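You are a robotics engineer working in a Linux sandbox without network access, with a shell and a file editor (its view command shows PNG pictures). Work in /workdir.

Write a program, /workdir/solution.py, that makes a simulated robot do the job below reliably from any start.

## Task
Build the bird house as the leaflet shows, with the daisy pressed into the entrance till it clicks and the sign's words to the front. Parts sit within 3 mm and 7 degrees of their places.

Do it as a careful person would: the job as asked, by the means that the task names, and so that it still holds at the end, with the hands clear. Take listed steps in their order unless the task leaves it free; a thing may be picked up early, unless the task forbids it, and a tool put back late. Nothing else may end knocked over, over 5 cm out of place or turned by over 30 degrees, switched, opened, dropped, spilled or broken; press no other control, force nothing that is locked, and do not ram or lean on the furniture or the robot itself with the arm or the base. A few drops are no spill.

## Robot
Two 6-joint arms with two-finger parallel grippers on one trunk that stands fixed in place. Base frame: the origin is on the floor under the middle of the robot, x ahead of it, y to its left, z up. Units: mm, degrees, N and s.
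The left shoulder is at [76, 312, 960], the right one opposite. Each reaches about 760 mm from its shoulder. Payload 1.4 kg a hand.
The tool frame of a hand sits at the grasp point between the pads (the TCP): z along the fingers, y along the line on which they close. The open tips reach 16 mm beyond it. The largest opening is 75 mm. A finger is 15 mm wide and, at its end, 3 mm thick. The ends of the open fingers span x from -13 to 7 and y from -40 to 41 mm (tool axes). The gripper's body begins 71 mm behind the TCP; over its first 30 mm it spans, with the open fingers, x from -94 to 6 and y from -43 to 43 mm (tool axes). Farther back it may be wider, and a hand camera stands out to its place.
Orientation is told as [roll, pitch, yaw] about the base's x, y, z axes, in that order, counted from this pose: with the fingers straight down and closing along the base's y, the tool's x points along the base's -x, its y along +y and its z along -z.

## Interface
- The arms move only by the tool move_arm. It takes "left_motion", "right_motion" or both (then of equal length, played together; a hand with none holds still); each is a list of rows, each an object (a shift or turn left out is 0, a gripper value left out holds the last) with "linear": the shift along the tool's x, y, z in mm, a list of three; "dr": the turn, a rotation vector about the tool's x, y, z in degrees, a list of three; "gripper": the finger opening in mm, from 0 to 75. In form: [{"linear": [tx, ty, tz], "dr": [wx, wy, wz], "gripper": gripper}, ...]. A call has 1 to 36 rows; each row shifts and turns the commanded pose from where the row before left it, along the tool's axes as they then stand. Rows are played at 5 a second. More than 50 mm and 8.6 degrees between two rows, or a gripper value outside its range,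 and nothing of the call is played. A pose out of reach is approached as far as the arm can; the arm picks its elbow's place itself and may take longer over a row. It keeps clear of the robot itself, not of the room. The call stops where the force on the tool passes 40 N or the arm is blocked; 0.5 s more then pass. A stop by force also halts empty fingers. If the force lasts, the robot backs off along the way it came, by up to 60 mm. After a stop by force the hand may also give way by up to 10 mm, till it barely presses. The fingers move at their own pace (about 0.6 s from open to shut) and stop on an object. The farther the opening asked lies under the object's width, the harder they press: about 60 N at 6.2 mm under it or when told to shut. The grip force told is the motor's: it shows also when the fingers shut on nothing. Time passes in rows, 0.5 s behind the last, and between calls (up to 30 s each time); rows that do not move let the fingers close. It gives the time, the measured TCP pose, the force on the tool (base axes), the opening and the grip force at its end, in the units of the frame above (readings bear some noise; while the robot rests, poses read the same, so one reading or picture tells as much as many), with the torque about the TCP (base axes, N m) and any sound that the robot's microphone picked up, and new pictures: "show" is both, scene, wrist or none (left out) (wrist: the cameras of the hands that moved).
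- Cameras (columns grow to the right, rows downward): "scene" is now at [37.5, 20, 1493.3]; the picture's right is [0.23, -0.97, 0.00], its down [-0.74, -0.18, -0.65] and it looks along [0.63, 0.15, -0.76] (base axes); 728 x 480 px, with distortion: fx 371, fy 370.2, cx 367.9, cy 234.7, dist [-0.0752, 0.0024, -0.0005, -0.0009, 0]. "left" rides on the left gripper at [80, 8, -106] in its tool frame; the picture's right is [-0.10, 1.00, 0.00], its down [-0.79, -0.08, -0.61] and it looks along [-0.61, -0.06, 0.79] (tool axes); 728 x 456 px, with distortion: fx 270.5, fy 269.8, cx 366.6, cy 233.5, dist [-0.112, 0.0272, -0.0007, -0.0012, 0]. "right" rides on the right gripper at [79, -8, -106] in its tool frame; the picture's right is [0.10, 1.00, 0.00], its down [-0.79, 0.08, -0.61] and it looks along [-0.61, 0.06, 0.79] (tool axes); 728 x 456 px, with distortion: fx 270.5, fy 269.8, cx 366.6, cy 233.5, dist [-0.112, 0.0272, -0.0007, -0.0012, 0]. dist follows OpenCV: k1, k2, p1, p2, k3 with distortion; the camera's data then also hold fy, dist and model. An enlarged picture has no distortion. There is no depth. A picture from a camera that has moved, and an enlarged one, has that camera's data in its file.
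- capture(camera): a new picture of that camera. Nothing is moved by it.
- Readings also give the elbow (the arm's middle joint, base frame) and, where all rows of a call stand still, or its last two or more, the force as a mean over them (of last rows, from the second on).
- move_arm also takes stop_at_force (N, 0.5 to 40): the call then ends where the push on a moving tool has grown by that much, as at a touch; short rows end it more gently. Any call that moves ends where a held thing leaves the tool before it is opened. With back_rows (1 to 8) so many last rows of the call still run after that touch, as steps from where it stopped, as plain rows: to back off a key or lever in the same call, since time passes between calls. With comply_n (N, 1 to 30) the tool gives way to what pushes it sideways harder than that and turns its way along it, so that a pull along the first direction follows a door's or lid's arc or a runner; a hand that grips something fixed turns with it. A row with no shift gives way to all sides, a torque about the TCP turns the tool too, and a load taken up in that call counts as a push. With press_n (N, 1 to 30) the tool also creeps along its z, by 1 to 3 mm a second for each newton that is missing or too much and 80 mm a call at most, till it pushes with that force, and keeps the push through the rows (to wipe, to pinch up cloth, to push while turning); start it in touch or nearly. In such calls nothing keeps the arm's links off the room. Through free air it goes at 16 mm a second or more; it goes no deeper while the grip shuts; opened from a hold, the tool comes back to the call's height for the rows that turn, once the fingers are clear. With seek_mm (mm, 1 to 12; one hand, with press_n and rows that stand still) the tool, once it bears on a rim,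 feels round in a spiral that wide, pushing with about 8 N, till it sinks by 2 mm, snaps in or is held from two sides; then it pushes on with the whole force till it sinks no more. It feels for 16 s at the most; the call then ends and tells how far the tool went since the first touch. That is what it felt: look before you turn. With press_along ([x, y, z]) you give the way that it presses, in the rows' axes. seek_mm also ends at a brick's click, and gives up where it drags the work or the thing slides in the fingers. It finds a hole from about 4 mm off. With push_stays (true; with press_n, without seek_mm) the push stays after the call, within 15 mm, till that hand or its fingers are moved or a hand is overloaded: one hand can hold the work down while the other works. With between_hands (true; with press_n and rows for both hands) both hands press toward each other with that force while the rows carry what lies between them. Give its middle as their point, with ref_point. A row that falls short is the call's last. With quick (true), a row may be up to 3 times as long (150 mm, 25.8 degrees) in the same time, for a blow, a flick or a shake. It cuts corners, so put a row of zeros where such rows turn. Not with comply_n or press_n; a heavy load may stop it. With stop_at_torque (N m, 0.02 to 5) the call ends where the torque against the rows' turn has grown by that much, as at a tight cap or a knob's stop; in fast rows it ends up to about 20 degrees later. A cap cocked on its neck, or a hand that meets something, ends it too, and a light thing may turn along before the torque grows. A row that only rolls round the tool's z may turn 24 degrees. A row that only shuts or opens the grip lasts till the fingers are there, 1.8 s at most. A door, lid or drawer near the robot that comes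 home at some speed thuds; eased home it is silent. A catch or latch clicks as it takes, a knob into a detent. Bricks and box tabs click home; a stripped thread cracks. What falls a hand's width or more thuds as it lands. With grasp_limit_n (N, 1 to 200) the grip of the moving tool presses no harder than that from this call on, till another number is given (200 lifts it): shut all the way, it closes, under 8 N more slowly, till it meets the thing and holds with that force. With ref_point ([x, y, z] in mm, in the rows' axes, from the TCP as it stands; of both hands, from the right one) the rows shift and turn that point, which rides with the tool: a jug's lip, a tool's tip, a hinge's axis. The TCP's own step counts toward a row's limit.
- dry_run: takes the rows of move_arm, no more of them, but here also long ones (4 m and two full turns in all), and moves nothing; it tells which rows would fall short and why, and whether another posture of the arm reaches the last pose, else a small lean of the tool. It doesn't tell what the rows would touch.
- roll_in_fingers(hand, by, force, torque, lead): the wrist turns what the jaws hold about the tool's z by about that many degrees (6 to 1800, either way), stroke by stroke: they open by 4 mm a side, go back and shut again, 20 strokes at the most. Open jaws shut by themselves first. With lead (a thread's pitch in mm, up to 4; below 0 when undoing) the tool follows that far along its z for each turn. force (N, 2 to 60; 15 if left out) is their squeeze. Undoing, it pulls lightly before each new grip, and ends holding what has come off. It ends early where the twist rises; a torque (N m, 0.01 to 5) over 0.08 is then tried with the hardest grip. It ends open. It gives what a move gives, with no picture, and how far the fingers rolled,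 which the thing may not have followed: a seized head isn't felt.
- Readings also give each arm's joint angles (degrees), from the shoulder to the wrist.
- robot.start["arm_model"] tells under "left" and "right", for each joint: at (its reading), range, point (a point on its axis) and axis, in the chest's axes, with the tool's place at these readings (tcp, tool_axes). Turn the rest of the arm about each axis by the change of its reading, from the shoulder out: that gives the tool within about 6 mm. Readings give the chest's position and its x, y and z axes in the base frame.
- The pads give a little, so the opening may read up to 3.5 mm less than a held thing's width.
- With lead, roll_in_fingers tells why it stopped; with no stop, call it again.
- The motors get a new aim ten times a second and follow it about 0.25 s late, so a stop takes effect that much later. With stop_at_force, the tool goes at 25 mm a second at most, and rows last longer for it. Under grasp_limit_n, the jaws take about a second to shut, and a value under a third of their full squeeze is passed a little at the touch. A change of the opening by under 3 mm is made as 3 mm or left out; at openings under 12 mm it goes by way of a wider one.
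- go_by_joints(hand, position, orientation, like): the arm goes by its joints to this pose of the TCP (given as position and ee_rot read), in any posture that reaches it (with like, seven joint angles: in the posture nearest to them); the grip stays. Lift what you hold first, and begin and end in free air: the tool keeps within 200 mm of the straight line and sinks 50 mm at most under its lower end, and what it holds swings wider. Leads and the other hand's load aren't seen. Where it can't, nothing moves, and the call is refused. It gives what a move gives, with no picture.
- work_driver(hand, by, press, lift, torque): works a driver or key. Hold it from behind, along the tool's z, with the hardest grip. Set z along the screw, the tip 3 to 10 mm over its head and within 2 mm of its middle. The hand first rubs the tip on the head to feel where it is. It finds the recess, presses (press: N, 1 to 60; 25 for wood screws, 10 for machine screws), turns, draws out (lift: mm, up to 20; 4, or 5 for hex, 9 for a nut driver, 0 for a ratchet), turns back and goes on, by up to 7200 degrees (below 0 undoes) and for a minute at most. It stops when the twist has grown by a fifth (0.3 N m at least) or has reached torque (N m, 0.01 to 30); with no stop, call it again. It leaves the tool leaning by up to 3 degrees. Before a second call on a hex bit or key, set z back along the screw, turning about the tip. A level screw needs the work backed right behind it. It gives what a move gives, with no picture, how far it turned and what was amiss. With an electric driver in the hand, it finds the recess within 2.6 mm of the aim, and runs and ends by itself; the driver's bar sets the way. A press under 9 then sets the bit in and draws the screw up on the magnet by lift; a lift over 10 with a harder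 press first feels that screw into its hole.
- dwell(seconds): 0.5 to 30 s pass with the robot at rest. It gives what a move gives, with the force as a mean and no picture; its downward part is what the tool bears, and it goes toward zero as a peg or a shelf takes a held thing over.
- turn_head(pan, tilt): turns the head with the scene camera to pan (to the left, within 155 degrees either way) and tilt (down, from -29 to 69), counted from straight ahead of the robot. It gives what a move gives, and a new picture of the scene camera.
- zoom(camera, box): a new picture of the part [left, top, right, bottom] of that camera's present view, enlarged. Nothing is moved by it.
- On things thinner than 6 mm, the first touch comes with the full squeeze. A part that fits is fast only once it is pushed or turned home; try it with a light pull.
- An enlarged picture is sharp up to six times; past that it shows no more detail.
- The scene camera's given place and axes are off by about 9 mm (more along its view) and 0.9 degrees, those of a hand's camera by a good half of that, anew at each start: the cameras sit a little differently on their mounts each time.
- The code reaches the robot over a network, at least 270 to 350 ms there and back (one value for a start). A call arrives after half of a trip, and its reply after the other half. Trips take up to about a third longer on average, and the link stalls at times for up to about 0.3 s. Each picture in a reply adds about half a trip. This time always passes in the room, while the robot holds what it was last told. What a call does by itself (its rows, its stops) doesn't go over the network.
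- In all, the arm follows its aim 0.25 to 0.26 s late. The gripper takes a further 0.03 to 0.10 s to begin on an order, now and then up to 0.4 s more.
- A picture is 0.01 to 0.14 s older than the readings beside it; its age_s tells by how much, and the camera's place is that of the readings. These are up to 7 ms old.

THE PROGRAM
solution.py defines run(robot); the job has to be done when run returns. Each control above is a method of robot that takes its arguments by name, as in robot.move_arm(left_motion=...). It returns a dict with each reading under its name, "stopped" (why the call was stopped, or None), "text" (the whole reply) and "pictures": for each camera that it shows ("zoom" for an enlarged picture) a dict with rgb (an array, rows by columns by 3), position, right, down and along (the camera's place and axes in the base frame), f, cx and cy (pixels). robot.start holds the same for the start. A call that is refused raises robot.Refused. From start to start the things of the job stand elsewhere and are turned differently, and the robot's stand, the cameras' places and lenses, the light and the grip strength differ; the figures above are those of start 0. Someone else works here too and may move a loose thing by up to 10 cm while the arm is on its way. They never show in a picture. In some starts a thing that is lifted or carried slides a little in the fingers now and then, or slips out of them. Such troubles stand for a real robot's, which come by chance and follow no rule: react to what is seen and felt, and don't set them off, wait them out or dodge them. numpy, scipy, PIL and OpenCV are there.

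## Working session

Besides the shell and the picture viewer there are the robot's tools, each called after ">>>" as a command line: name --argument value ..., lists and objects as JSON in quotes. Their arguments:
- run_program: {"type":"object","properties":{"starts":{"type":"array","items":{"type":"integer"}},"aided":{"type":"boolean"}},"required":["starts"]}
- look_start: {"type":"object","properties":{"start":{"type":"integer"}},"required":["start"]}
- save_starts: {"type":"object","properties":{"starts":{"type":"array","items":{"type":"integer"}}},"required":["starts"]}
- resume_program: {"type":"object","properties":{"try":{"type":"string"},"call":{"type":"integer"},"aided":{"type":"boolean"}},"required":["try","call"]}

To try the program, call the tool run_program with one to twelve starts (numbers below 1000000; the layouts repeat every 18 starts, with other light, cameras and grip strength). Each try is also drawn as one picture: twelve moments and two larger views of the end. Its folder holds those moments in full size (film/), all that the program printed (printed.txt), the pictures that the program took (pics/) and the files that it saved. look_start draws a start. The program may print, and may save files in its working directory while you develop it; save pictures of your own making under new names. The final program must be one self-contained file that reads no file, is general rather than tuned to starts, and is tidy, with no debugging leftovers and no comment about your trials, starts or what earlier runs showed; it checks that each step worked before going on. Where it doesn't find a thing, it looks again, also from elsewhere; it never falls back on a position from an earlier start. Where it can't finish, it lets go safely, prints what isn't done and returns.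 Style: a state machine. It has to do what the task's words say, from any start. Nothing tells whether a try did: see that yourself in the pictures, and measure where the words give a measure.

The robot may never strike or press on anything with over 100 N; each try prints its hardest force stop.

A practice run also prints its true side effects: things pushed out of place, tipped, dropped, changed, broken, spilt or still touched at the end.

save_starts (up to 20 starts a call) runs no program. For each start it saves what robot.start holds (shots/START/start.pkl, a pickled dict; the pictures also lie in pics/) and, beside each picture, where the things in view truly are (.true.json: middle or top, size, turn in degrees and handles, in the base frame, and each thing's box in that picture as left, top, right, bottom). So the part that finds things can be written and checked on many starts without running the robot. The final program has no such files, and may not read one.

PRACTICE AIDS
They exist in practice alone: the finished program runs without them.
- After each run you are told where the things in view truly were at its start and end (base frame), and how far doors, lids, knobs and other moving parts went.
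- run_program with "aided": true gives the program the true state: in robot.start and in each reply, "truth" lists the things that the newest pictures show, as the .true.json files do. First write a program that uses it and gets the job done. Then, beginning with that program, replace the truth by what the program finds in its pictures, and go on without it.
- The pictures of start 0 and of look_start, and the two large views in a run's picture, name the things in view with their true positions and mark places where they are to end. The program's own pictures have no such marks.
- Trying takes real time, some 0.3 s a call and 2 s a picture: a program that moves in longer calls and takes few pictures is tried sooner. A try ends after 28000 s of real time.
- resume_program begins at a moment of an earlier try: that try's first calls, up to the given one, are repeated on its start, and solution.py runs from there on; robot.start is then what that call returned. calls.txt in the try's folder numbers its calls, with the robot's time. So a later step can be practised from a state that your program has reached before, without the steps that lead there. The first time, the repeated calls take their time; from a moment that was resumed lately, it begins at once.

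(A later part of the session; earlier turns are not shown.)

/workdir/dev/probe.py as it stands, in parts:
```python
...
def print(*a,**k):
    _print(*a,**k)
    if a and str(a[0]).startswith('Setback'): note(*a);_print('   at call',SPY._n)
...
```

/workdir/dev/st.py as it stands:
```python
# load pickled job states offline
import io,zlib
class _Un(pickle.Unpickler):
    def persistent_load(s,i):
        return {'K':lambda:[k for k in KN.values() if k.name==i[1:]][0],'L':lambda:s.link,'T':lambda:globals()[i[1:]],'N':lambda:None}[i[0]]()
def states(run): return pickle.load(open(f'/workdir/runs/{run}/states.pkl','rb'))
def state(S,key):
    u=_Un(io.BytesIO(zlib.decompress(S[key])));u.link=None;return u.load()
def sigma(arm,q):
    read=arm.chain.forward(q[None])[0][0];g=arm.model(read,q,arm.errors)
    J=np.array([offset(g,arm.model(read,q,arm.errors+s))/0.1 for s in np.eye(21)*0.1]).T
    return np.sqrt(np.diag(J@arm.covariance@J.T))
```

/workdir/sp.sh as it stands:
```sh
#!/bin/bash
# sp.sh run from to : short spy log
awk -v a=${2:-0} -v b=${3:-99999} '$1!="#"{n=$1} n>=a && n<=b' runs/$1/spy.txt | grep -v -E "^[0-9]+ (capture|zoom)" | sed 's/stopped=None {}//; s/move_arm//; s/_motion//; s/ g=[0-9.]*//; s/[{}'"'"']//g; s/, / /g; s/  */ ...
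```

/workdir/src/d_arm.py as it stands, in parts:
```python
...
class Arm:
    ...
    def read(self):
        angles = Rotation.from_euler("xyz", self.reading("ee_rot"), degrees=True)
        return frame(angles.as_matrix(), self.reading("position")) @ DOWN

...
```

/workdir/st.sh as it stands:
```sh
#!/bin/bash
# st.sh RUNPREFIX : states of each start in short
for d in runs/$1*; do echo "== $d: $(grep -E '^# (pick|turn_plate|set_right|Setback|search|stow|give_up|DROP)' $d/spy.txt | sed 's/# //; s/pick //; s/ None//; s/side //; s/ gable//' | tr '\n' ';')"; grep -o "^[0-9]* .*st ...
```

```bash
cd /workdir && ./st.sh 039_start164; ./sp.sh 039_start164 655 700 150; grep -E "^(65[5-9]|66[0-9]|67[0-9]|68[0-9]) " runs/039_start164/vision.txt | grep "bird\|right" | cut -c1-130
```

```text
== runs/039_start164: post 2 L20/30;turn_plate post;post 0 L20/30;post 1 L20/30;post 3 L20/30;wall 4 L71/40;wall 5 L71/40;plain 6 L71/40;entrance 7 L71/30;daisy 8 R30/-10;sign 9 R48/50;fence 10 R64/40;fence 11 R64/40;roof 12 R14/40;bird R14/40;Setback: the fingers are stopped short of the bird.;bird R14/45;bird 13 R53/50;set_right bird;
499:snap 
# choose roof None
# plan_righting roof None
# pick bird None R14/40
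656 right: 30 t=1230.5 p=[651.4 -291.2 837.0] r=[1.8 -42.2 -22.9] f=[-7.0 -0.5 2.1] gap=28.2 
659 right: 5 t=1234.2 p=[661.9 -289.9 809.3] r=[-1.1 -41.6 -21.5] f=[-2.7 -0.7 -0.3] gap=28.2 
660 right: 6 t=1236.2 p=[675.8 -294.6 791.2] r=[-1.3 -41.4 -21.1] f=[-2.7 -0.1 -0.4] gap=28.2 
661 right: 1 t=1237.3 p=[670.9 -297.4 784.8] r=[-1.9 -40.4 -20.8] f=[-5.7 -0.5 0.6] gap=28.2 
662 right: 1 t=1238.3 p=[673.3 -297.6 786.3] r=[-1.1 -40.7 -20.9] f=[-6.2 0.1 -0.4] gap=28.2 
663 right: 1 t=1239.3 p=[673.7 -296.9 791.7] r=[-0.8 -41.3 -21.1] f=[5.5 0.8 -1.6] gap=28.2 
664 right: 1 t=1240.5 p=[672.9 -296.8 791.9] r=[-1.0 -40.9 -21.2] f=[-9.3 0.3 0.6] gap=28.2 
665 right: 1 t=1241.5 p=[676.1 -297.9 794.9] r=[-1.0 -41.8 -21.1] f=[0.5 0.1 0.3] gap=28.2 
# Setback: the fingers are stopped short of the bird.
# recover bird None R14/40
666 right: 4 t=1243.3 p=[679.3 -296.2 794.5] r=[-1.2 -42.3 -20.9] f=[8.1 0.1 -1.2] gap=28.2 
667 right: 8 t=1245.7 p=[647.7 -286.7 816.8] r=[-1.9 -41.1 -20.8] f=[1.5 1.2 -0.9] gap=28.2 
# survey bird None R14/40
668 right: 30 t=1252.7 p=[198.1 -523.8 1016.5] r=[-0.4 -5.5 -55.3] f=[1.9 -1.2 0.3] gap=28.2 
669 turn_head pan: 0 tilt: 52 t=1254.0 p=[198.2 -523.9 1016.4] r=[-0.4 -5.5 -55.3] f=[0.5 -2.3 1.1] gap=28.2 
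# choose bird None
# plan_righting bird None
# pick bird None R14/45
672 right: 29 t=1274.3 p=[644.9 -287.3 822.8] r=[-0.5 -46.2 -21.6] f=[-1.7 0.0 0.9] gap=28.2 
675 right: 5 t=1277.3 p=[665.4 -289.3 806.3] r=[-1.1 -46.3 -21.3] f=[-5.1 -0.5 0.8] gap=28.2 
676 right: 6 t=1279.4 p=[678.8 -299.8 791.9] r=[-1.3 -46.2 -20.9] f=[-2.6 -0.6 0.1] gap=28.2 
677 right: 1 t=1280.4 p=[678.9 -300.1 791.2] r=[-1.3 -46.1 -20.9] f=[-0.6 0.0 0.0] gap=28.2 
678 right: 1 t=1281.4 p=[678.5 -300.0 790.3] r=[-0.9 -45.9 -21.1] f=[2.2 -0.1 0.7] gap=28.2 
679 right: 1 t=1282.9 p=[678.0 -299.8 789.5] r=[-1.0 -45.7 -21.0] f=[-2.1 -0.4 -0.5] gap=13.2 
680 right: 6 t=1284.9 p=[675.9 -300.9 815.9] r=[-1.4 -45.1 -20.8] f=[5.9 1.0 -1.2] gap=13.2 
# steady bird None R14/45
# carry bird None R14/45
681 right: 5 t=1286.8 p=[610.6 -288.1 846.9] r=[0.2 -45.6 -46.2] f=[2.0 -0.5 -0.7] gap=13.2 
# mouth [[-2.9 0.3 43.6]] rot [-0.1 1.5 -0.9] lag [-4.2 -1.4 -2.5]
# insert bird None R14/45
684 right: 5 t=1290.6 p=[614.0 -289.8 829.2] r=[1.2 -47.1 -46.4] f=[1.6 -0.2 -0.9] gap=13.2 
685 right: 4 t=1292.2 p=[613.8 -290.1 818.9] r=[1.0 -47.0 -46.2] f=[-1.6 -0.5 0.8] gap=13.2 
686 right: 2 t=1293.4 p=[614.0 -290.2 816.8] r=[1.1 -47.1 -46.3] f=[0.0 -0.2 0.4] gap=13.2 
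# mouth [[2.6 2.5 14.2]] rot [ 0.8 -0.6 0.2] lag [ 1.9 -2.7 0.7]
689 right: 1 t=1296.5 p=[612.0 -289.8 814.9] r=[0.1 -46.7 -45.5] f=[-0.2 0.0 -0.6] gap=12.9 
690 right: 4 t=1298.2 p=[610.0 -290.9 804.4] r=[-0.3 -46.4 -45.2] f=[-1.0 0.5 -0.1] gap=12.9 
# mouth [[-5.0 -1.9 4.0]] rot [ 0.8 -0.8 -0.1] lag [ 0.6 -1.2 -0.5]
693 right: 4 t=1301.6 p=[616.1 -292.0 814.6] r=[-1.2 -45.9 -44.3] f=[-6.5 -0.1 0.9] gap=12.9 
694 right: 4 t=1303.2 p=[616.6 -293.2 806.3] r=[-1.2 -45.9 -44.3] f=[-0.5 0.1 0.8] gap=12.9 
695 right: 2 t=1304.5 p=[616.8 -293.1 801.3] r=[-1.4 -45.9 -44.1] f=[0.6 0.2 1.2] gap=12.9 
# mouth [[-0.4 1.8 1.1]] rot [ 0.2 -0.5 0.3] lag [ 1.7 -2.4 -0.5]
698 right: 4 t=1307.5 p=[612.4 -294.0 807.3] r=[-2.5 -44.8 -43.5] f=[-2.5 -0.8 -1.3] gap=12.9 
699 right: 4 t=1309.1 p=[615.0 -294.2 804.3] r=[-1.7 -45.2 -44.1] f=[-0.7 -0.1 -0.3] gap=12.9 
657 right sup=0.25 n=41 d=[-0.08  2.88  0.23  0.01 -0.06  1.01] at=[ 543.4 -203.2  756.2] yaw=-91.7 up=1.00
657 right sup=0.56 n=41 d=[-3.79 -2.35 -2.74 -0.24  0.29  0.34] at=[ 538.3 -199.3  753.3] yaw=-92.4 up=1.00
657 right sup=0.85 n=41 d=[-2.33  0.07  2.04 -0.81 -0.55  0.39] at=[ 540.7 -200.9  749.6] yaw=-92.3 up=1.00
657 right sup=0.81 n=41 d=[ 0.01 -0.15  0.29 -0.07  0.02  0.03] at=[ 540.5 -200.9  749.9] yaw=-92.3 up=1.00
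658 bird sup=0.12 n=112 d=[-0.01  0.16  0.11 -0.07 -0.02 -1.12] at=[ 685.7 -314.2  755.3] yaw=-24.7 up=1.00
658 bird sup=0.53 n=130 d=[ 2.4   2.08  1.55 -0.29  0.62 -1.97] at=[ 688.7 -313.4  756.7] yaw=-25.6 up=1.00
658 bird sup=0.86 n=130 d=[-3.66  1.7  -0.41 -0.16 -0.25 -0.27] at=[ 683.  -311.4  760.8] yaw=-23.8 up=1.00
670 right sup=0.85 n=212 d=[-0.04  0.03  0.03  0.   -0.   -0.01] at=[ 540.5 -203.1  756. ] yaw=-92.7 up=1.00
673 right sup=0.32 n=42 d=[-2.38  0.43 -0.84 -0.12  0.18  0.85] at=[ 541.1 -200.8  755.2] yaw=-91.9 up=1.00
673 right sup=0.65 n=42 d=[-1.23 -1.02 -2.83 -0.29  0.41  0.09] at=[ 539.6 -201.9  753.2] yaw=-92.6 up=1.00
674 bird sup=0.19 n=86 d=[-0.05  0.24  0.22 -0.15 -0.03 -0.33] at=[ 684.3 -315.2  758. ] yaw=-24.2 up=1.00
674 bird sup=0.70 n=89 d=[ 3.59  2.53  1.85 -0.87 -0.01  0.08] at=[ 688.6 -314.6  759.6] yaw=-23.8 up=1.00
683 bird sup=0.69 n=153 d=[-3.37  0.14  1.61 -0.1   2.17 -0.37] at=[ 618.8 -302.8  821.3] yaw=-48.3 up=1.00
683 bird sup=0.70 n=153 d=[-3.33  0.15  1.6  -0.18  2.43 -0.39] at=[ 618.8 -302.9  821.3] yaw=-48.3 up=1.00
683 bird sup=0.79 n=160 d=[-5.73 -0.01  2.45  0.05  1.01 -0.16] at=[ 617.1 -301.2  822.1] yaw=-48.0 up=1.00
683 right sup=0.68 n=80 d=[-1.67 -1.49 -1.11 -0.27  0.17  0.39] at=[ 539.1 -201.4  754.9] yaw=-92.3 up=1.00
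683 right sup=0.68 n=80 d=[-1.65 -1.44 -1.11 -0.28  0.18  0.38] at=[ 539.2 -201.4  754.9] yaw=-92.3 up=1.00
688 bird sup=0.67 n=167 d=[-2.58  0.21  1.32 -0.06  1.55 -0.12] at=[ 623.2 -306.2  791. ] yaw=-47.5 up=1.00
688 bird sup=0.66 n=167 d=[-2.38  0.24  1.26  0.04  1.66 -0.23] at=[ 623.4 -306.3  790.9] yaw=-47.6 up=1.00
688 bird sup=0.76 n=210 d=[-6.7  -0.07  2.77  0.61  0.17 -0.13] at=[ 620.2 -303.3  792.3] yaw=-47.5 up=1.00
688 right sup=0.72 n=81 d=[ 0.33 -0.11 -0.93 -0.29 -0.18 -0.29] at=[ 539.3 -202.1  754.1] yaw=-92.7 up=1.00
688 right sup=0.72 n=81 d=[ 0.41 -0.1  -0.97 -0.28 -0.19 -0.26] at=[ 539.3 -202.2  754. ] yaw=-92.7 up=1.00
```

```bash
cd /workdir && ./st.sh 039_start157; ./sp.sh 039_start157 660 700 150; grep -E "^(66[5-9]|67[0-9]|68[0-9]|69[0-9]) " runs/039_start157/vision.txt | cut -c1-130 | head -40
```

```text
== runs/039_start157: post 2 L20/20;turn_plate post;post 0 R20/30;post 1 L20/30;post 3 L20/20;wall 4 L71/45;wall 5 L71/35;plain 6 L71/40;entrance 7 L71/40;daisy 8 R30/-20;sign 9 R48/50;fence R5/30;fence 10 L64/40;fence 11 R5/30;roof 12 R14/30;Setback: the plate or board is not where it was.;set_right roof;bird R53/110;bird R53/50;bird 13 R14/40;
495:snap 
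660 right: 1 t=1254.8 p=[462.6 -291.7 841.4] r=[-0.1 -28.6 -1.0] f=[0.1 0.1 -0.4] gap=28.3 
661 right: 1 t=1256.0 p=[462.7 -291.7 840.9] r=[-0.1 -28.9 -1.0] f=[-1.7 -0.1 0.2] gap=13.2 
662 right: 6 t=1258.1 p=[458.7 -292.3 869.9] r=[-0.1 -27.7 -1.1] f=[0.5 0.2 -2.0] gap=13.2 
# steady roof 12 R14/30
# carry roof 12 R14/30
663 right: 22 t=1263.7 p=[444.3 -30.5 1007.8] r=[-0.2 -29.3 -0.9] f=[-0.5 -2.1 -0.3] gap=13.2 
# mouth [[0.2 4.8 51.3] [0.2 4.7 50.1]] rot [-0.9 0.3 -0. ] lag [1.2 1.1 4.9]
# insert roof 12 R14/30
666 right: 6 t=1269.3 p=[448.8 -28.2 978.0] r=[-0.1 -28.6 -0.8] f=[-0.4 0.8 0.2] gap=13.2 
667 right: 4 t=1271.0 p=[449.1 -28.9 966.1] r=[-0.3 -28.5 -0.7] f=[0.4 1.2 0.4] gap=13.2 
# mouth [[3.0 1.0 8.5] [2.6 1.0 8.5]] rot [-0. 0.6 0.3] lag [ 1.4 -0.5 4.1]
670 right: 2 t=1280.0 p=[450.8 -33.2 967.3] r=[0.0 -28.1 -1.0] f=[2.3 1.7 0.6] gap=13.2 
671 right: 4 t=1281.6 p=[450.1 -31.6 959.6] r=[0.1 -28.3 -0.9] f=[5.4 4.3 0.8] gap=13.2 
# mouth [[-2.9 0.6 0.2] [-2.3 0.6 0.1]] rot [-0.1 0.4 -0.5] lag [ 0.7 -0.9 2.8]
674 right: 4 t=1290.6 p=[452.0 -30.9 974.8] r=[1.0 -28.4 -1.2] f=[5.1 4.8 2.0] gap=13.2 
675 right: 4 t=1292.2 p=[451.9 -30.1 964.8] r=[0.9 -28.3 -1.1] f=[0.1 1.2 -1.0] gap=13.2 
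676 right: 2 t=1293.5 p=[451.4 -30.5 959.7] r=[0.7 -28.1 -1.0] f=[-0.3 -0.7 -1.1] gap=13.2 
# Setback: the plate or board is not where it was.
# recover roof 12 R14/30
679 right: 4 t=1302.9 p=[451.3 -30.6 959.7] r=[0.7 -28.1 -1.1] f=[0.7 1.4 -0.5] gap=13.2 
680 right: 5 t=1304.8 p=[452.7 -29.9 984.5] r=[1.2 -28.5 -1.3] f=[5.1 3.2 1.4] gap=13.2 
# survey roof 12 R14/30
681 right: 36 t=1313.7 p=[304.8 -481.2 1026.1] r=[-2.1 -10.4 -41.3] f=[2.7 -1.5 0.9] gap=13.2 
682 right: 10 t=1316.5 p=[198.0 -526.9 1018.3] r=[0.8 -5.5 -54.9] f=[0.2 -0.3 -0.3] gap=13.2 
683 turn_head pan: 0 tilt: 52 t=1317.9 p=[198.0 -526.9 1018.2] r=[0.8 -5.5 -54.9] f=[0.5 -0.1 0.0] gap=13.2 
# choose roof None
# steady roof 12 R14/0.0
# carry roof 12 R14/0.0
686 right: 36 t=1328.5 p=[456.3 -144.5 1030.8] r=[-2.3 -25.3 -7.4] f=[-5.9 -2.6 -4.5] gap=13.2 
687 right: 8 t=1331.1 p=[446.9 -29.9 1007.1] r=[-0.2 -29.2 -0.6] f=[2.1 1.5 2.2] gap=13.2 
# mouth [[0.6 1.6 50.6] [0.5 1.6 49.4]] rot [-0.9 0.7 0. ] lag [2. 0.2 4.2]
# insert roof 12 R14/0.0
690 right: 6 t=1335.8 p=[448.6 -30.3 971.9] r=[0.0 -28.0 -0.8] f=[2.3 2.0 -0.2] gap=13.2 
691 right: 4 t=1337.5 p=[448.5 -29.9 962.0] r=[0.0 -28.0 -0.7] f=[0.5 0.3 0.5] gap=13.2 
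# mouth [[0.5 2.2 4.3] [0.8 2.2 5.0]] rot [ 0.5 0.8 -0.2] lag [ 0.2 -0.5 -0.3]
694 right: 4 t=1346.3 p=[450.2 -30.8 971.3] r=[1.4 -28.5 -1.3] f=[5.9 4.6 1.5] gap=13.2 
695 right: 4 t=1348.1 p=[450.3 -31.3 961.3] r=[1.3 -28.4 -1.3] f=[4.8 4.4 1.5] gap=13.2 
# mouth [[0.1 1.1 3.2] [0.2 1.1 3.4]] rot [ 0.1 -0.1 -0.1] lag [ 0.4 -0.3 0.2]
698 right: 4 t=1357.8 p=[450.8 -30.8 957.7] r=[1.3 -28.6 -1.3] f=[0.1 -0.3 -0.4] gap=13.2 
# lead -2.6 -> [ 0.6 0.5 -0.3 -0.1 -0.1 -0.1]
699 right: 20 t=1362.7 p=[452.3 -30.0 956.0] r=[1.7 -29.1 -1.4] f=[-0.3 -1.5 -0.5] gap=13.2 
# rub -5.5 -> [ 1.5 -1.1 -1.9 -0.6 -0.4 -0. ]
# felt [-0.0,-0.0,-0.3]
700 right: 5 t=1364.7 p=[450.6 -31.6 972.1] r=[1.4 -28.7 -1.3] f=[-0.6 -0.9 -0.9] gap=13.2 
665 roof sup=0.75 n=201 d=[-0.11  0.74 -0.08  0.07 -0.1  -0.12] at=[460.1 -33.8 987.4] yaw=89.0 up=1.00
665 roof sup=0.75 n=201 d=[-0.11  0.75 -0.08  0.07 -0.1  -0.12] at=[460.1 -33.8 987.4] yaw=89.0 up=1.00
665 roof sup=0.75 n=201 d=[-0.1   0.73 -0.11  0.07 -0.09 -0.12] at=[460.2 -33.8 987.4] yaw=89.0 up=1.00
665 plate sup=0.71 n=15 d=[ 0.43  0.74  0.1   0.   -0.02 -0.09] at=[440.8 -32.7 766.1] yaw=-91.0 up=1.00
665 plate sup=0.71 n=15 d=[ 0.43  0.74  0.1   0.   -0.02 -0.09] at=[440.8 -32.7 766.1] yaw=-91.0 up=1.00
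665 house sup=0.74 n=218 d=[-0.03  0.61 -0.99 -0.37  0.35 -0.13] at=[440.7 -32.2 765. ] yaw=-91.1 up=1.00
665 house sup=0.75 n=218 d=[-0.02  0.65 -0.99 -0.36  0.34 -0.12] at=[440.8 -32.2 765. ] yaw=-91.1 up=1.00
665 entrance gable sup=0.95 n=64 d=[ 0.14  0.01  0.04  0.02 -0.03 -0.14] at=[421.  -32.6 765.2] yaw=-91.2 up=1.00
665 plain gable sup=0.01 n=2 d=[ 0.    0.02 -0.01 -0.   -0.01 -0.03] at=[504.5 -32.9 765.1] yaw=88.0 up=1.00
669 roof sup=0.80 n=188 d=[-0.11  0.81 -0.03  0.09 -0.04 -0.12] at=[463.8 -31.9 946.1] yaw=89.2 up=1.00
669 roof sup=0.80 n=188 d=[-0.11  0.8  -0.03  0.09 -0.04 -0.12] at=[463.8 -31.9 946.1] yaw=89.2 up=1.00
669 plate sup=0.18 n=4 d=[ 1.26  0.   -0.18  0.01 -0.02  0.15] at=[440.4 -33.4 765.2] yaw=-90.9 up=1.00
669 plate sup=0.18 n=4 d=[ 1.27  0.   -0.18  0.01 -0.02  0.15] at=[440.4 -33.4 765.2] yaw=-90.9 up=1.00
669 house sup=0.63 n=187 d=[ 0.84  0.77  0.55  0.07  0.14 -0.16] at=[441.2 -33.  765.9] yaw=-91.2 up=1.00
669 house sup=0.64 n=187 d=[ 0.83  0.79  0.56  0.09  0.14 -0.15] at=[441.2 -33.  765.9] yaw=-91.2 up=1.00
669 house sup=0.60 n=143 d=[ 0.14  1.34  0.58  0.29  0.51 -0.22] at=[441.8 -32.3 765.9] yaw=-91.2 up=1.00
669 house sup=0.60 n=143 d=[-0.05  0.06  0.    0.02  0.03 -0.01] at=[441.8 -32.2 766. ] yaw=-91.3 up=1.00
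669 house sup=0.64 n=188 d=[ 0.61 -0.48  0.11 -0.13 -0.31  0.08] at=[441.3 -32.8 766. ] yaw=-91.2 up=1.00
669 entrance gable sup=0.91 n=54 d=[ 0.29 -0.05 -0.06 -0.04 -0.12 -0.03] at=[421.4 -33.6 766. ] yaw=-91.3 up=1.00
669 plain gable sup=0.00 n=0 d=[ 0.  0.  0.  0.  0. -0.] at=[504.9 -33.7 766.2] yaw=87.9 up=1.00
673 roof sup=0.79 n=185 d=[-0.12  0.77 -0.04  0.08  0.06 -0.16] at=[464.8 -34.5 939.6] yaw=89.1 up=1.00
673 roof sup=0.79 n=185 d=[-0.12  0.77 -0.04  0.08  0.06 -0.16] at=[464.8 -34.5 939.6] yaw=89.1 up=1.00
673 plate sup=0.11 n=2 d=[-1.7  -0.    0.26  0.    0.02  0.09] at=[441.2 -31.3 766.2] yaw=-91.1 up=1.00
673 plate sup=0.11 n=2 d=[-1.69 -0.    0.26  0.    0.02  0.09] at=[441.2 -31.3 766.2] yaw=-91.1 up=1.00
673 house sup=0.53 n=139 d=[-2.47 -0.3   1.97 -0.28 -0.02  0.76] at=[440.9 -30.5 767.9] yaw=-90.4 up=1.00
673 house sup=0.50 n=138 d=[-2.28 -0.58  2.28 -0.27 -0.03  0.58] at=[440.6 -30.7 768.2] yaw=-90.6 up=1.00
673 house sup=0.55 n=135 d=[-2.27 -2.26  1.28 -1.18  0.03  0.17] at=[439.  -30.7 767.2] yaw=-91.0 up=1.00
673 house sup=0.55 n=131 d=[-0.09 -0.25 -0.11 -0.14  0.05  0.02] at=[438.7 -30.6 767.1] yaw=-91.0 up=1.00
673 house sup=0.52 n=132 d=[ 0.03 -0.03  0.36  0.06 -0.02 -0.01] at=[438.9 -30.7 767.6] yaw=-91.0 up=1.00
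673 entrance gable sup=0.32 n=9 d=[-0.01  0.02  0.   -0.04 -0.04 -0.03] at=[421.2 -31.4 768.1] yaw=-90.6 up=1.00
673 plain gable sup=0.00 n=0 d=[ 0.  0.  0. -0.  0.  0.] at=[504.7 -30.4 767.9] yaw=88.7 up=1.00
678 roof sup=0.80 n=185 d=[-0.16  0.8  -0.    0.07  0.14 -0.19] at=[466.  -33.3 939.7] yaw=89.3 up=1.00
678 roof sup=0.79 n=185 d=[-0.16  0.81  0.    0.07  0.14 -0.19] at=[466.  -33.3 939.7] yaw=89.3 up=1.00
678 plate sup=0.01 n=2 d=[-0.15  0.    0.02  0.    0.    0.01] at=[440.9 -30.4 767.9] yaw=-90.4 up=1.00
678 plate sup=0.01 n=2 d=[-0.17  0.    0.03  0.    0.    0.01] at=[440.9 -30.3 767.9] yaw=-90.4 up=1.00
678 house sup=0.36 n=150 d=[ 0.95  1.39 -0.28 -0.06 -0.07  0.69] at=[442.3 -31.5 767.6] yaw=-89.7 up=1.00
678 house sup=0.40 n=148 d=[ 0.81  1.14  1.6  -0.14 -0.1  -0.56] at=[442.1 -31.3 769.5] yaw=-91.0 up=1.00
678 house sup=0.44 n=139 d=[ 1.43  1.12 -4.04 -0.99 -0.86  1.32] at=[442.  -31.9 763.8] yaw=-89.1 up=1.00
678 house sup=0.44 n=141 d=[-0.53  0.17 -1.26 -0.34  0.06  0.28] at=[442.1 -31.4 762.6] yaw=-88.8 up=1.00
678 house sup=0.42 n=153 d=[ 0.11 -0.22  0.26 -0.09  0.02 -0.05] at=[441.8 -32.  764.1] yaw=-89.1 up=1.00
```

```bash
cd /workdir && cat src/a_geometry.py; cat src/*.py > /tmp/final.py; python - <<'P'
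import ast,re,collections
s=open('/tmp/final.py').read();t=ast.parse(s)
names=collections.Counter(re.findall(r'[A-Za-z_]\w*',s))
for n in ast.walk(t):
    if isinstance(n,(ast.FunctionDef,ast.ClassDef)) and names[n.name]<2: print('unused def',n.name)
loads={n.id for n in ast.walk(t) if isinstance(n,ast.Name) and isinstance(n.ctx,ast.Load)}
al={n.attr for n in ast.walk(t) if isinstance(n,ast.Attribute) and isinstance(n.ctx,ast.Load)}
for n in ast.walk(t):
    if isinstance(n,ast.Name) and isinstance(n.ctx,ast.Store) and n.id not in loads and n.id not in al and n.id!='_': print('unused name',n.id,n.lineno)
    if isinstance(n,ast.Attribute) and isinstance(n.ctx,ast.Store) and n.attr not in al: print('unused attr',n.attr,n.lineno)
for f in ast.walk(t):
    if isinstance(f,ast.FunctionDef):
        if f.name not in loads and f.name not in al and not f.name.startswith('__'): print('never used',f.name)
        L={n.id for n in ast.walk(f) if isinstance(n,ast.Name) and isinstance(n.ctx,ast.Load)}
        for a in f.args.args:
            if a.arg not in L and a.arg not in('self','_'): print('unused arg',f.name,a.arg)
        for n in ast.walk(f):
            if isinstance(n,ast.Name) and isinstance(n.ctx,ast.Store) and n.id not in L and n.id!='_': print('unused local',f.name,n.id)
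P
awk 'length>120' src/*.py
```

```text
import collections
import dataclasses
import functools
import itertools
import re

import cv2
import numpy as np
from scipy.spatial.transform import Rotation

X, Y, Z = np.eye(3)


class Trouble(Exception):
    """Something is not as it should be; the job goes on from a new look at the table."""


# ---------------------------------------------------------------- poses (4 x 4 matrices, mm and degrees)

def frame(rotation=None, place=(0, 0, 0)):
    T = np.eye(4)
    if rotation is not None:
        T[:3, :3] = rotation
    T[:3, 3] = place
    return T


def shift(*v):
    return frame(None, np.ravel(v))


def turn(vector):
    """The pose that turns by a rotation vector."""
    return frame(cv2.Rodrigues(np.radians(np.asarray(vector, float)))[0])


def standing(x, y, z, yaw):
    return shift(x, y, z) @ turn(Z * yaw)


def inv(T):
    return frame(T[:3, :3].T, -T[:3, :3].T @ T[:3, 3])


def apply(T, points):
    return np.asarray(points, float) @ T[:3, :3].T + T[:3, 3]


def rotvec(T):
    return Rotation.from_matrix(T[:3, :3]).as_rotvec(degrees=True)


def yaw_of(T):
    return np.degrees(np.arctan2(T[1, 0], T[0, 0]))


def wrap(angle, period=360):
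    return (angle + period / 2) % period - period / 2


def norm(v):
    return np.linalg.norm(v, axis=-1)


def unit(v):
    return v / np.maximum(norm(v), 1e-9)[..., None]


def nudge(six):
    """The pose of a small shift (first three) and turn (last three)."""
    return shift(six[:3]) @ turn(six[3:])


def offset(A, B):
    """The shift and turn from A to B, in A's axes."""
    D = inv(A) @ B
    return np.r_[D[:3, 3], rotvec(D)]


def between(A, B, share):
    return A @ nudge(offset(A, B) * share)


def about(point, T):
    """The motion T, done about a point."""
    return shift(point) @ T @ shift(-np.asarray(point, float))


DOWN = frame(np.diag([-1.0, 1.0, -1.0]))


def tool_pose(place, yaw=0.0, tilt=0.0):
    """The fingers point down, tilted about their closing line toward the heading yaw."""
    return standing(*place, yaw) @ turn(-Y * tilt) @ DOWN


# ---------------------------------------------------------------- shapes

def rectangle(w, h, x=0.0, y=0.0):
    return np.array([(-1, -1), (1, -1), (1, 1), (-1, 1)]) * (w / 2, h / 2) + (x, y)


def oval(w, h, x=0.0, y=0.0, corners=32):
    a = np.arange(corners) * 2 * np.pi / corners
    return np.c_[np.cos(a) * w / 2 + x, np.sin(a) * h / 2 + y]


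def ring(outer, inner):
    a, b = oval(outer, outer), oval(inner, inner)
    return np.r_[a, a[:1], b[:1], b[::-1]]


class Prism:
    """An outline (anticlockwise) drawn out along the z of its own pose; one with no depth is a flat mark."""

    def __init__(self, outline, low, high, pose=None, fillet=0.0):
        self.outline, self.low, self.high, self.fillet = np.asarray(outline, float), low, high, fillet
        self.pose = np.eye(4) if pose is None else pose
        self.back = inv(self.pose)

    def moved(self, pose):
        return Prism(self.outline, self.low, self.high, pose @ self.pose, self.fillet)

    def edges(self):
        """Rows of start, end and the normals of the two faces that meet there."""
        a = self.outline
        b = np.roll(a, -1, 0)
        n = len(a)
        out = np.c_[unit((b - a)[:, ::-1] * (1, -1)), np.zeros(n)]
        up = np.tile(Z, (n, 1))
        a0, b0, a1, b1 = (np.c_[p, np.full(n, z)] for z in (self.low, self.high) for p in (a, b))
        rows = [(a1, b1, up, up)] if self.low == self.high else [
            (a1, b1, up, out), (a0, b0, -up, out), (a0, a1, out, np.roll(out, 1, 0))]
        rows = np.concatenate([np.stack(r, 1) for r in rows]) @ self.pose[:3, :3].T
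        rows[:, :2] += self.pose[:3, 3]
        return rows

    def depth(self, points):
        """Roughly the distance of points from the surface, below 0 inside."""
        p = apply(self.back, points)
        a = self.outline
        e = np.roll(a, -1, 0) - a
        d = p[:, None, :2] - a
        t = np.clip((d * e).sum(2) / (e * e).sum(1), 0, 1)
        side = norm(d - t[..., None] * e).min(1) * np.where(self.holds(p[:, :2]), -1, 1)
        end = np.maximum(self.low - p[:, 2], p[:, 2] - self.high)
        return np.hypot(np.maximum(side, 0), np.maximum(end, 0)) + np.minimum(np.maximum(side, end), 0)

    def holds(self, p):
        a, b = self.outline, np.roll(self.outline, -1, 0)
        spans = (a[:, 1] > p[:, 1:]) != (b[:, 1] > p[:, 1:])
        slope = (b[:, 0] - a[:, 0]) / (b[:, 1] - a[:, 1] + 1e-12)
        return (spans & (p[:, :1] < a[:, 0] + (p[:, 1:] - a[:, 1]) * slope)).sum(1) % 2 == 1

    def hides(self, eye, points):
        """Which points it hides from the eye."""
        eye, p = apply(self.back, eye), apply(self.back, points)
        ray = p - eye
        dz = np.where(np.abs(ray[:, 2]) < 1e-9, 1e-9, ray[:, 2])
        t = np.sort(np.c_[(self.low - eye[2]) / dz, (self.high - eye[2]) / dz], 1).clip(0, 1)
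        near, far = (eye[:2] + ray[:, :2] * t[:, k:k + 1] for k in (0, 1))
        a = self.outline
        hit = (t[:, 1] > t[:, 0]) & (np.maximum(near, far) > a.min(0)).all(1)
        hit &= (np.minimum(near, far) < a.max(0)).all(1)
        if hit.any():
            near, way = near[hit], (far - near)[hit]
            e = np.roll(a, -1, 0) - a
            d = a - near[:, None]
            cross = way[:, :1] * e[:, 1] - way[:, 1:] * e[:, 0] + 1e-12
            s = (d[..., 0] * e[:, 1] - d[..., 1] * e[:, 0]) / cross
            u = (d[..., 0] * way[:, 1:] - d[..., 1] * way[:, :1]) / cross
            hit[hit] = ((s >= 0) & (s <= 1) & (u >= 0) & (u <= 1)).any(1) | self.holds(near)
        return hit


def block(w, d, low, high, x=0.0, y=0.0):
    return Prism(rectangle(w, d, x, y), low, high)


UPRIGHT = turn(X * 90)


def slab(outline, thick, y=0.0, fillet=0.0):
    """An outline in x and z, with its thickness along y."""
    return Prism(outline, -y - thick / 2, -y + thick / 2, UPRIGHT, fillet)


def mark(outline, height, pose=None):
    return Prism(outline, height, height, pose)


class Shape:
    """A rigid thing: solid prisms and flat marks, with points spread along all its edges.

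    A blunt or filleted edge shows only where it is part of the silhouette.
    """

    def __init__(self, solids, marks=(), spacing=3.0):
        self.solids, self.marks = list(solids), list(marks)
        rows = np.concatenate([p.edges() for p in self.solids + self.marks])
        fillet = np.concatenate([np.full(len(p.edges()), p.fillet) for p in self.solids + self.marks])
        lengths = norm(rows[:, 1] - rows[:, 0])
        bend = (rows[:, 2] * rows[:, 3]).sum(1)
        rounded = ((bend > 0.75) | (fillet > 0)) & (bend < 0.999999)
        counts = np.maximum(np.where((lengths > 3.5) & (spacing < 4), 3, 1), np.round(lengths / spacing)).astype(int)
        edge = np.repeat(np.arange(len(rows)), counts)
        share = np.concatenate([(np.arange(n) + 0.5) / n for n in counts])
        a, b, n1, n2 = rows[edge].transpose(1, 0, 2)
        points = a + (b - a) * share[:, None]
        keep = np.ones(len(points), bool)
        for solid in self.solids:
            keep &= solid.depth(points + 0.05 * (n1 + n2)) > 0
        self.points, self.along = points[keep], unit(b - a)[keep]
        self.normals = np.stack([n1, n2], 1)[keep]
        self.share = (np.minimum(lengths / spacing, 1.5 * np.sqrt(lengths / spacing)) / counts)[edge][keep]
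        self.rounded, self.fillet = rounded[edge][keep], fillet[edge][keep, None]
        self.cores = self.points - self.fillet * ((n1 + n2) / (1 + bend[edge, None]))[keep]
        self.middle = (self.points.min(0) + self.points.max(0)) / 2
        self.radius = norm(self.points - self.middle).max()

    def hides(self, pose, eye, points):
        back = inv(pose)
        eye, points = apply(back, eye), apply(back, points)
        hidden = np.zeros(len(points), bool)
        ray = unit(points - eye)
        near = norm(np.cross(ray, self.middle - eye)) < self.radius + 1
        if near.any():
            hidden[near] = np.any([solid.hides(eye, points[near]) for solid in self.solids], 0)
        return hidden

    def distance(self, pose, points):
        points = apply(inv(pose), points)
        return np.min([solid.depth(points) for solid in self.solids], 0)
unused def project
unused def on_level
unused attr local 329
never used project
never used on_level
```

```bash
cd /workdir && grep -n "\.rays(\|on_level\|\.project(\|\.local\b\|\.place(" src/*.py dev/probe.py dev/spy.py dev/dv.py dev/show.py dev/rp.py; grep -n "wrap(" src/*.py; python - <<'P'
import ast
s=open('/tmp/final.py').read();t=ast.parse(s)
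# default args never passed
defs={}
for f in ast.walk(t):
    if isinstance(f,ast.ClassDef):
        for g in f.body:
            if isinstance(g,ast.FunctionDef): defs.setdefault(f.name if g.name=='__init__' else g.name,[]).append((g,0 if any(getattr(d,'id','')=='staticmethod' for d in g.decorator_list) else 1))
for g in t.body:
    if isinstance(g,ast.FunctionDef): defs.setdefault(g.name,[]).append((g,0))
calls={}
for c in ast.walk(t):
    if isinstance(c,ast.Call):
        nm=getattr(c.func,'id',getattr(c.func,'attr',None));calls.setdefault(nm,[]).append(c)
for nm,L in defs.items():
    for g,k in L:
        args=[a.arg for a in g.args.args][k:];nd=len(g.args.defaults)
        for i,a in enumerate(args):
            if i>=len(args)-nd:
                used=[len(c.args)>i or any(isinstance(x,ast.Starred) for x in c.args) or any(kw.arg in(a,None) for kw in c.keywords) for c in calls.get(nm,[])]
                if not any(used): print('never passed',nm,a)
                elif all(used): print('always passed',nm,a,len(used))
P
```

```text
src/b_vision.py:43:    def on_level(self, pixels, z):
src/b_vision.py:44:        rays, eye = self.rays(pixels), self.pose[:3, 3]
src/b_vision.py:89:        self.place(pose)
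src/b_vision.py:96:        self.local = local
src/a_geometry.py:57:def wrap(angle, period=360):
src/d_arm.py:59:        twist = wrap(np.degrees(np.arctan2(-poses[:, 0, 1], poses[:, 1, 1])) - heading)
src/f_scene.py:330:        swing, path = wrap(yaw_of(home) - yaw_of(plate)), [plate]
always passed Outline cover 1
always passed Outline only 1
always passed profile step 2
always passed refine reaches 5
always passed raised fold 2
never passed strain point
always passed learn doubt 2
always passed cover pose 6
always passed picture points 2
always passed frame rotation 8
never passed wrap period
always passed tool_pose yaw 5
always passed tool_pose tilt 5
always passed locate span 19
always passed locate cover 19
never passed peg taper
always passed route margin 1
```

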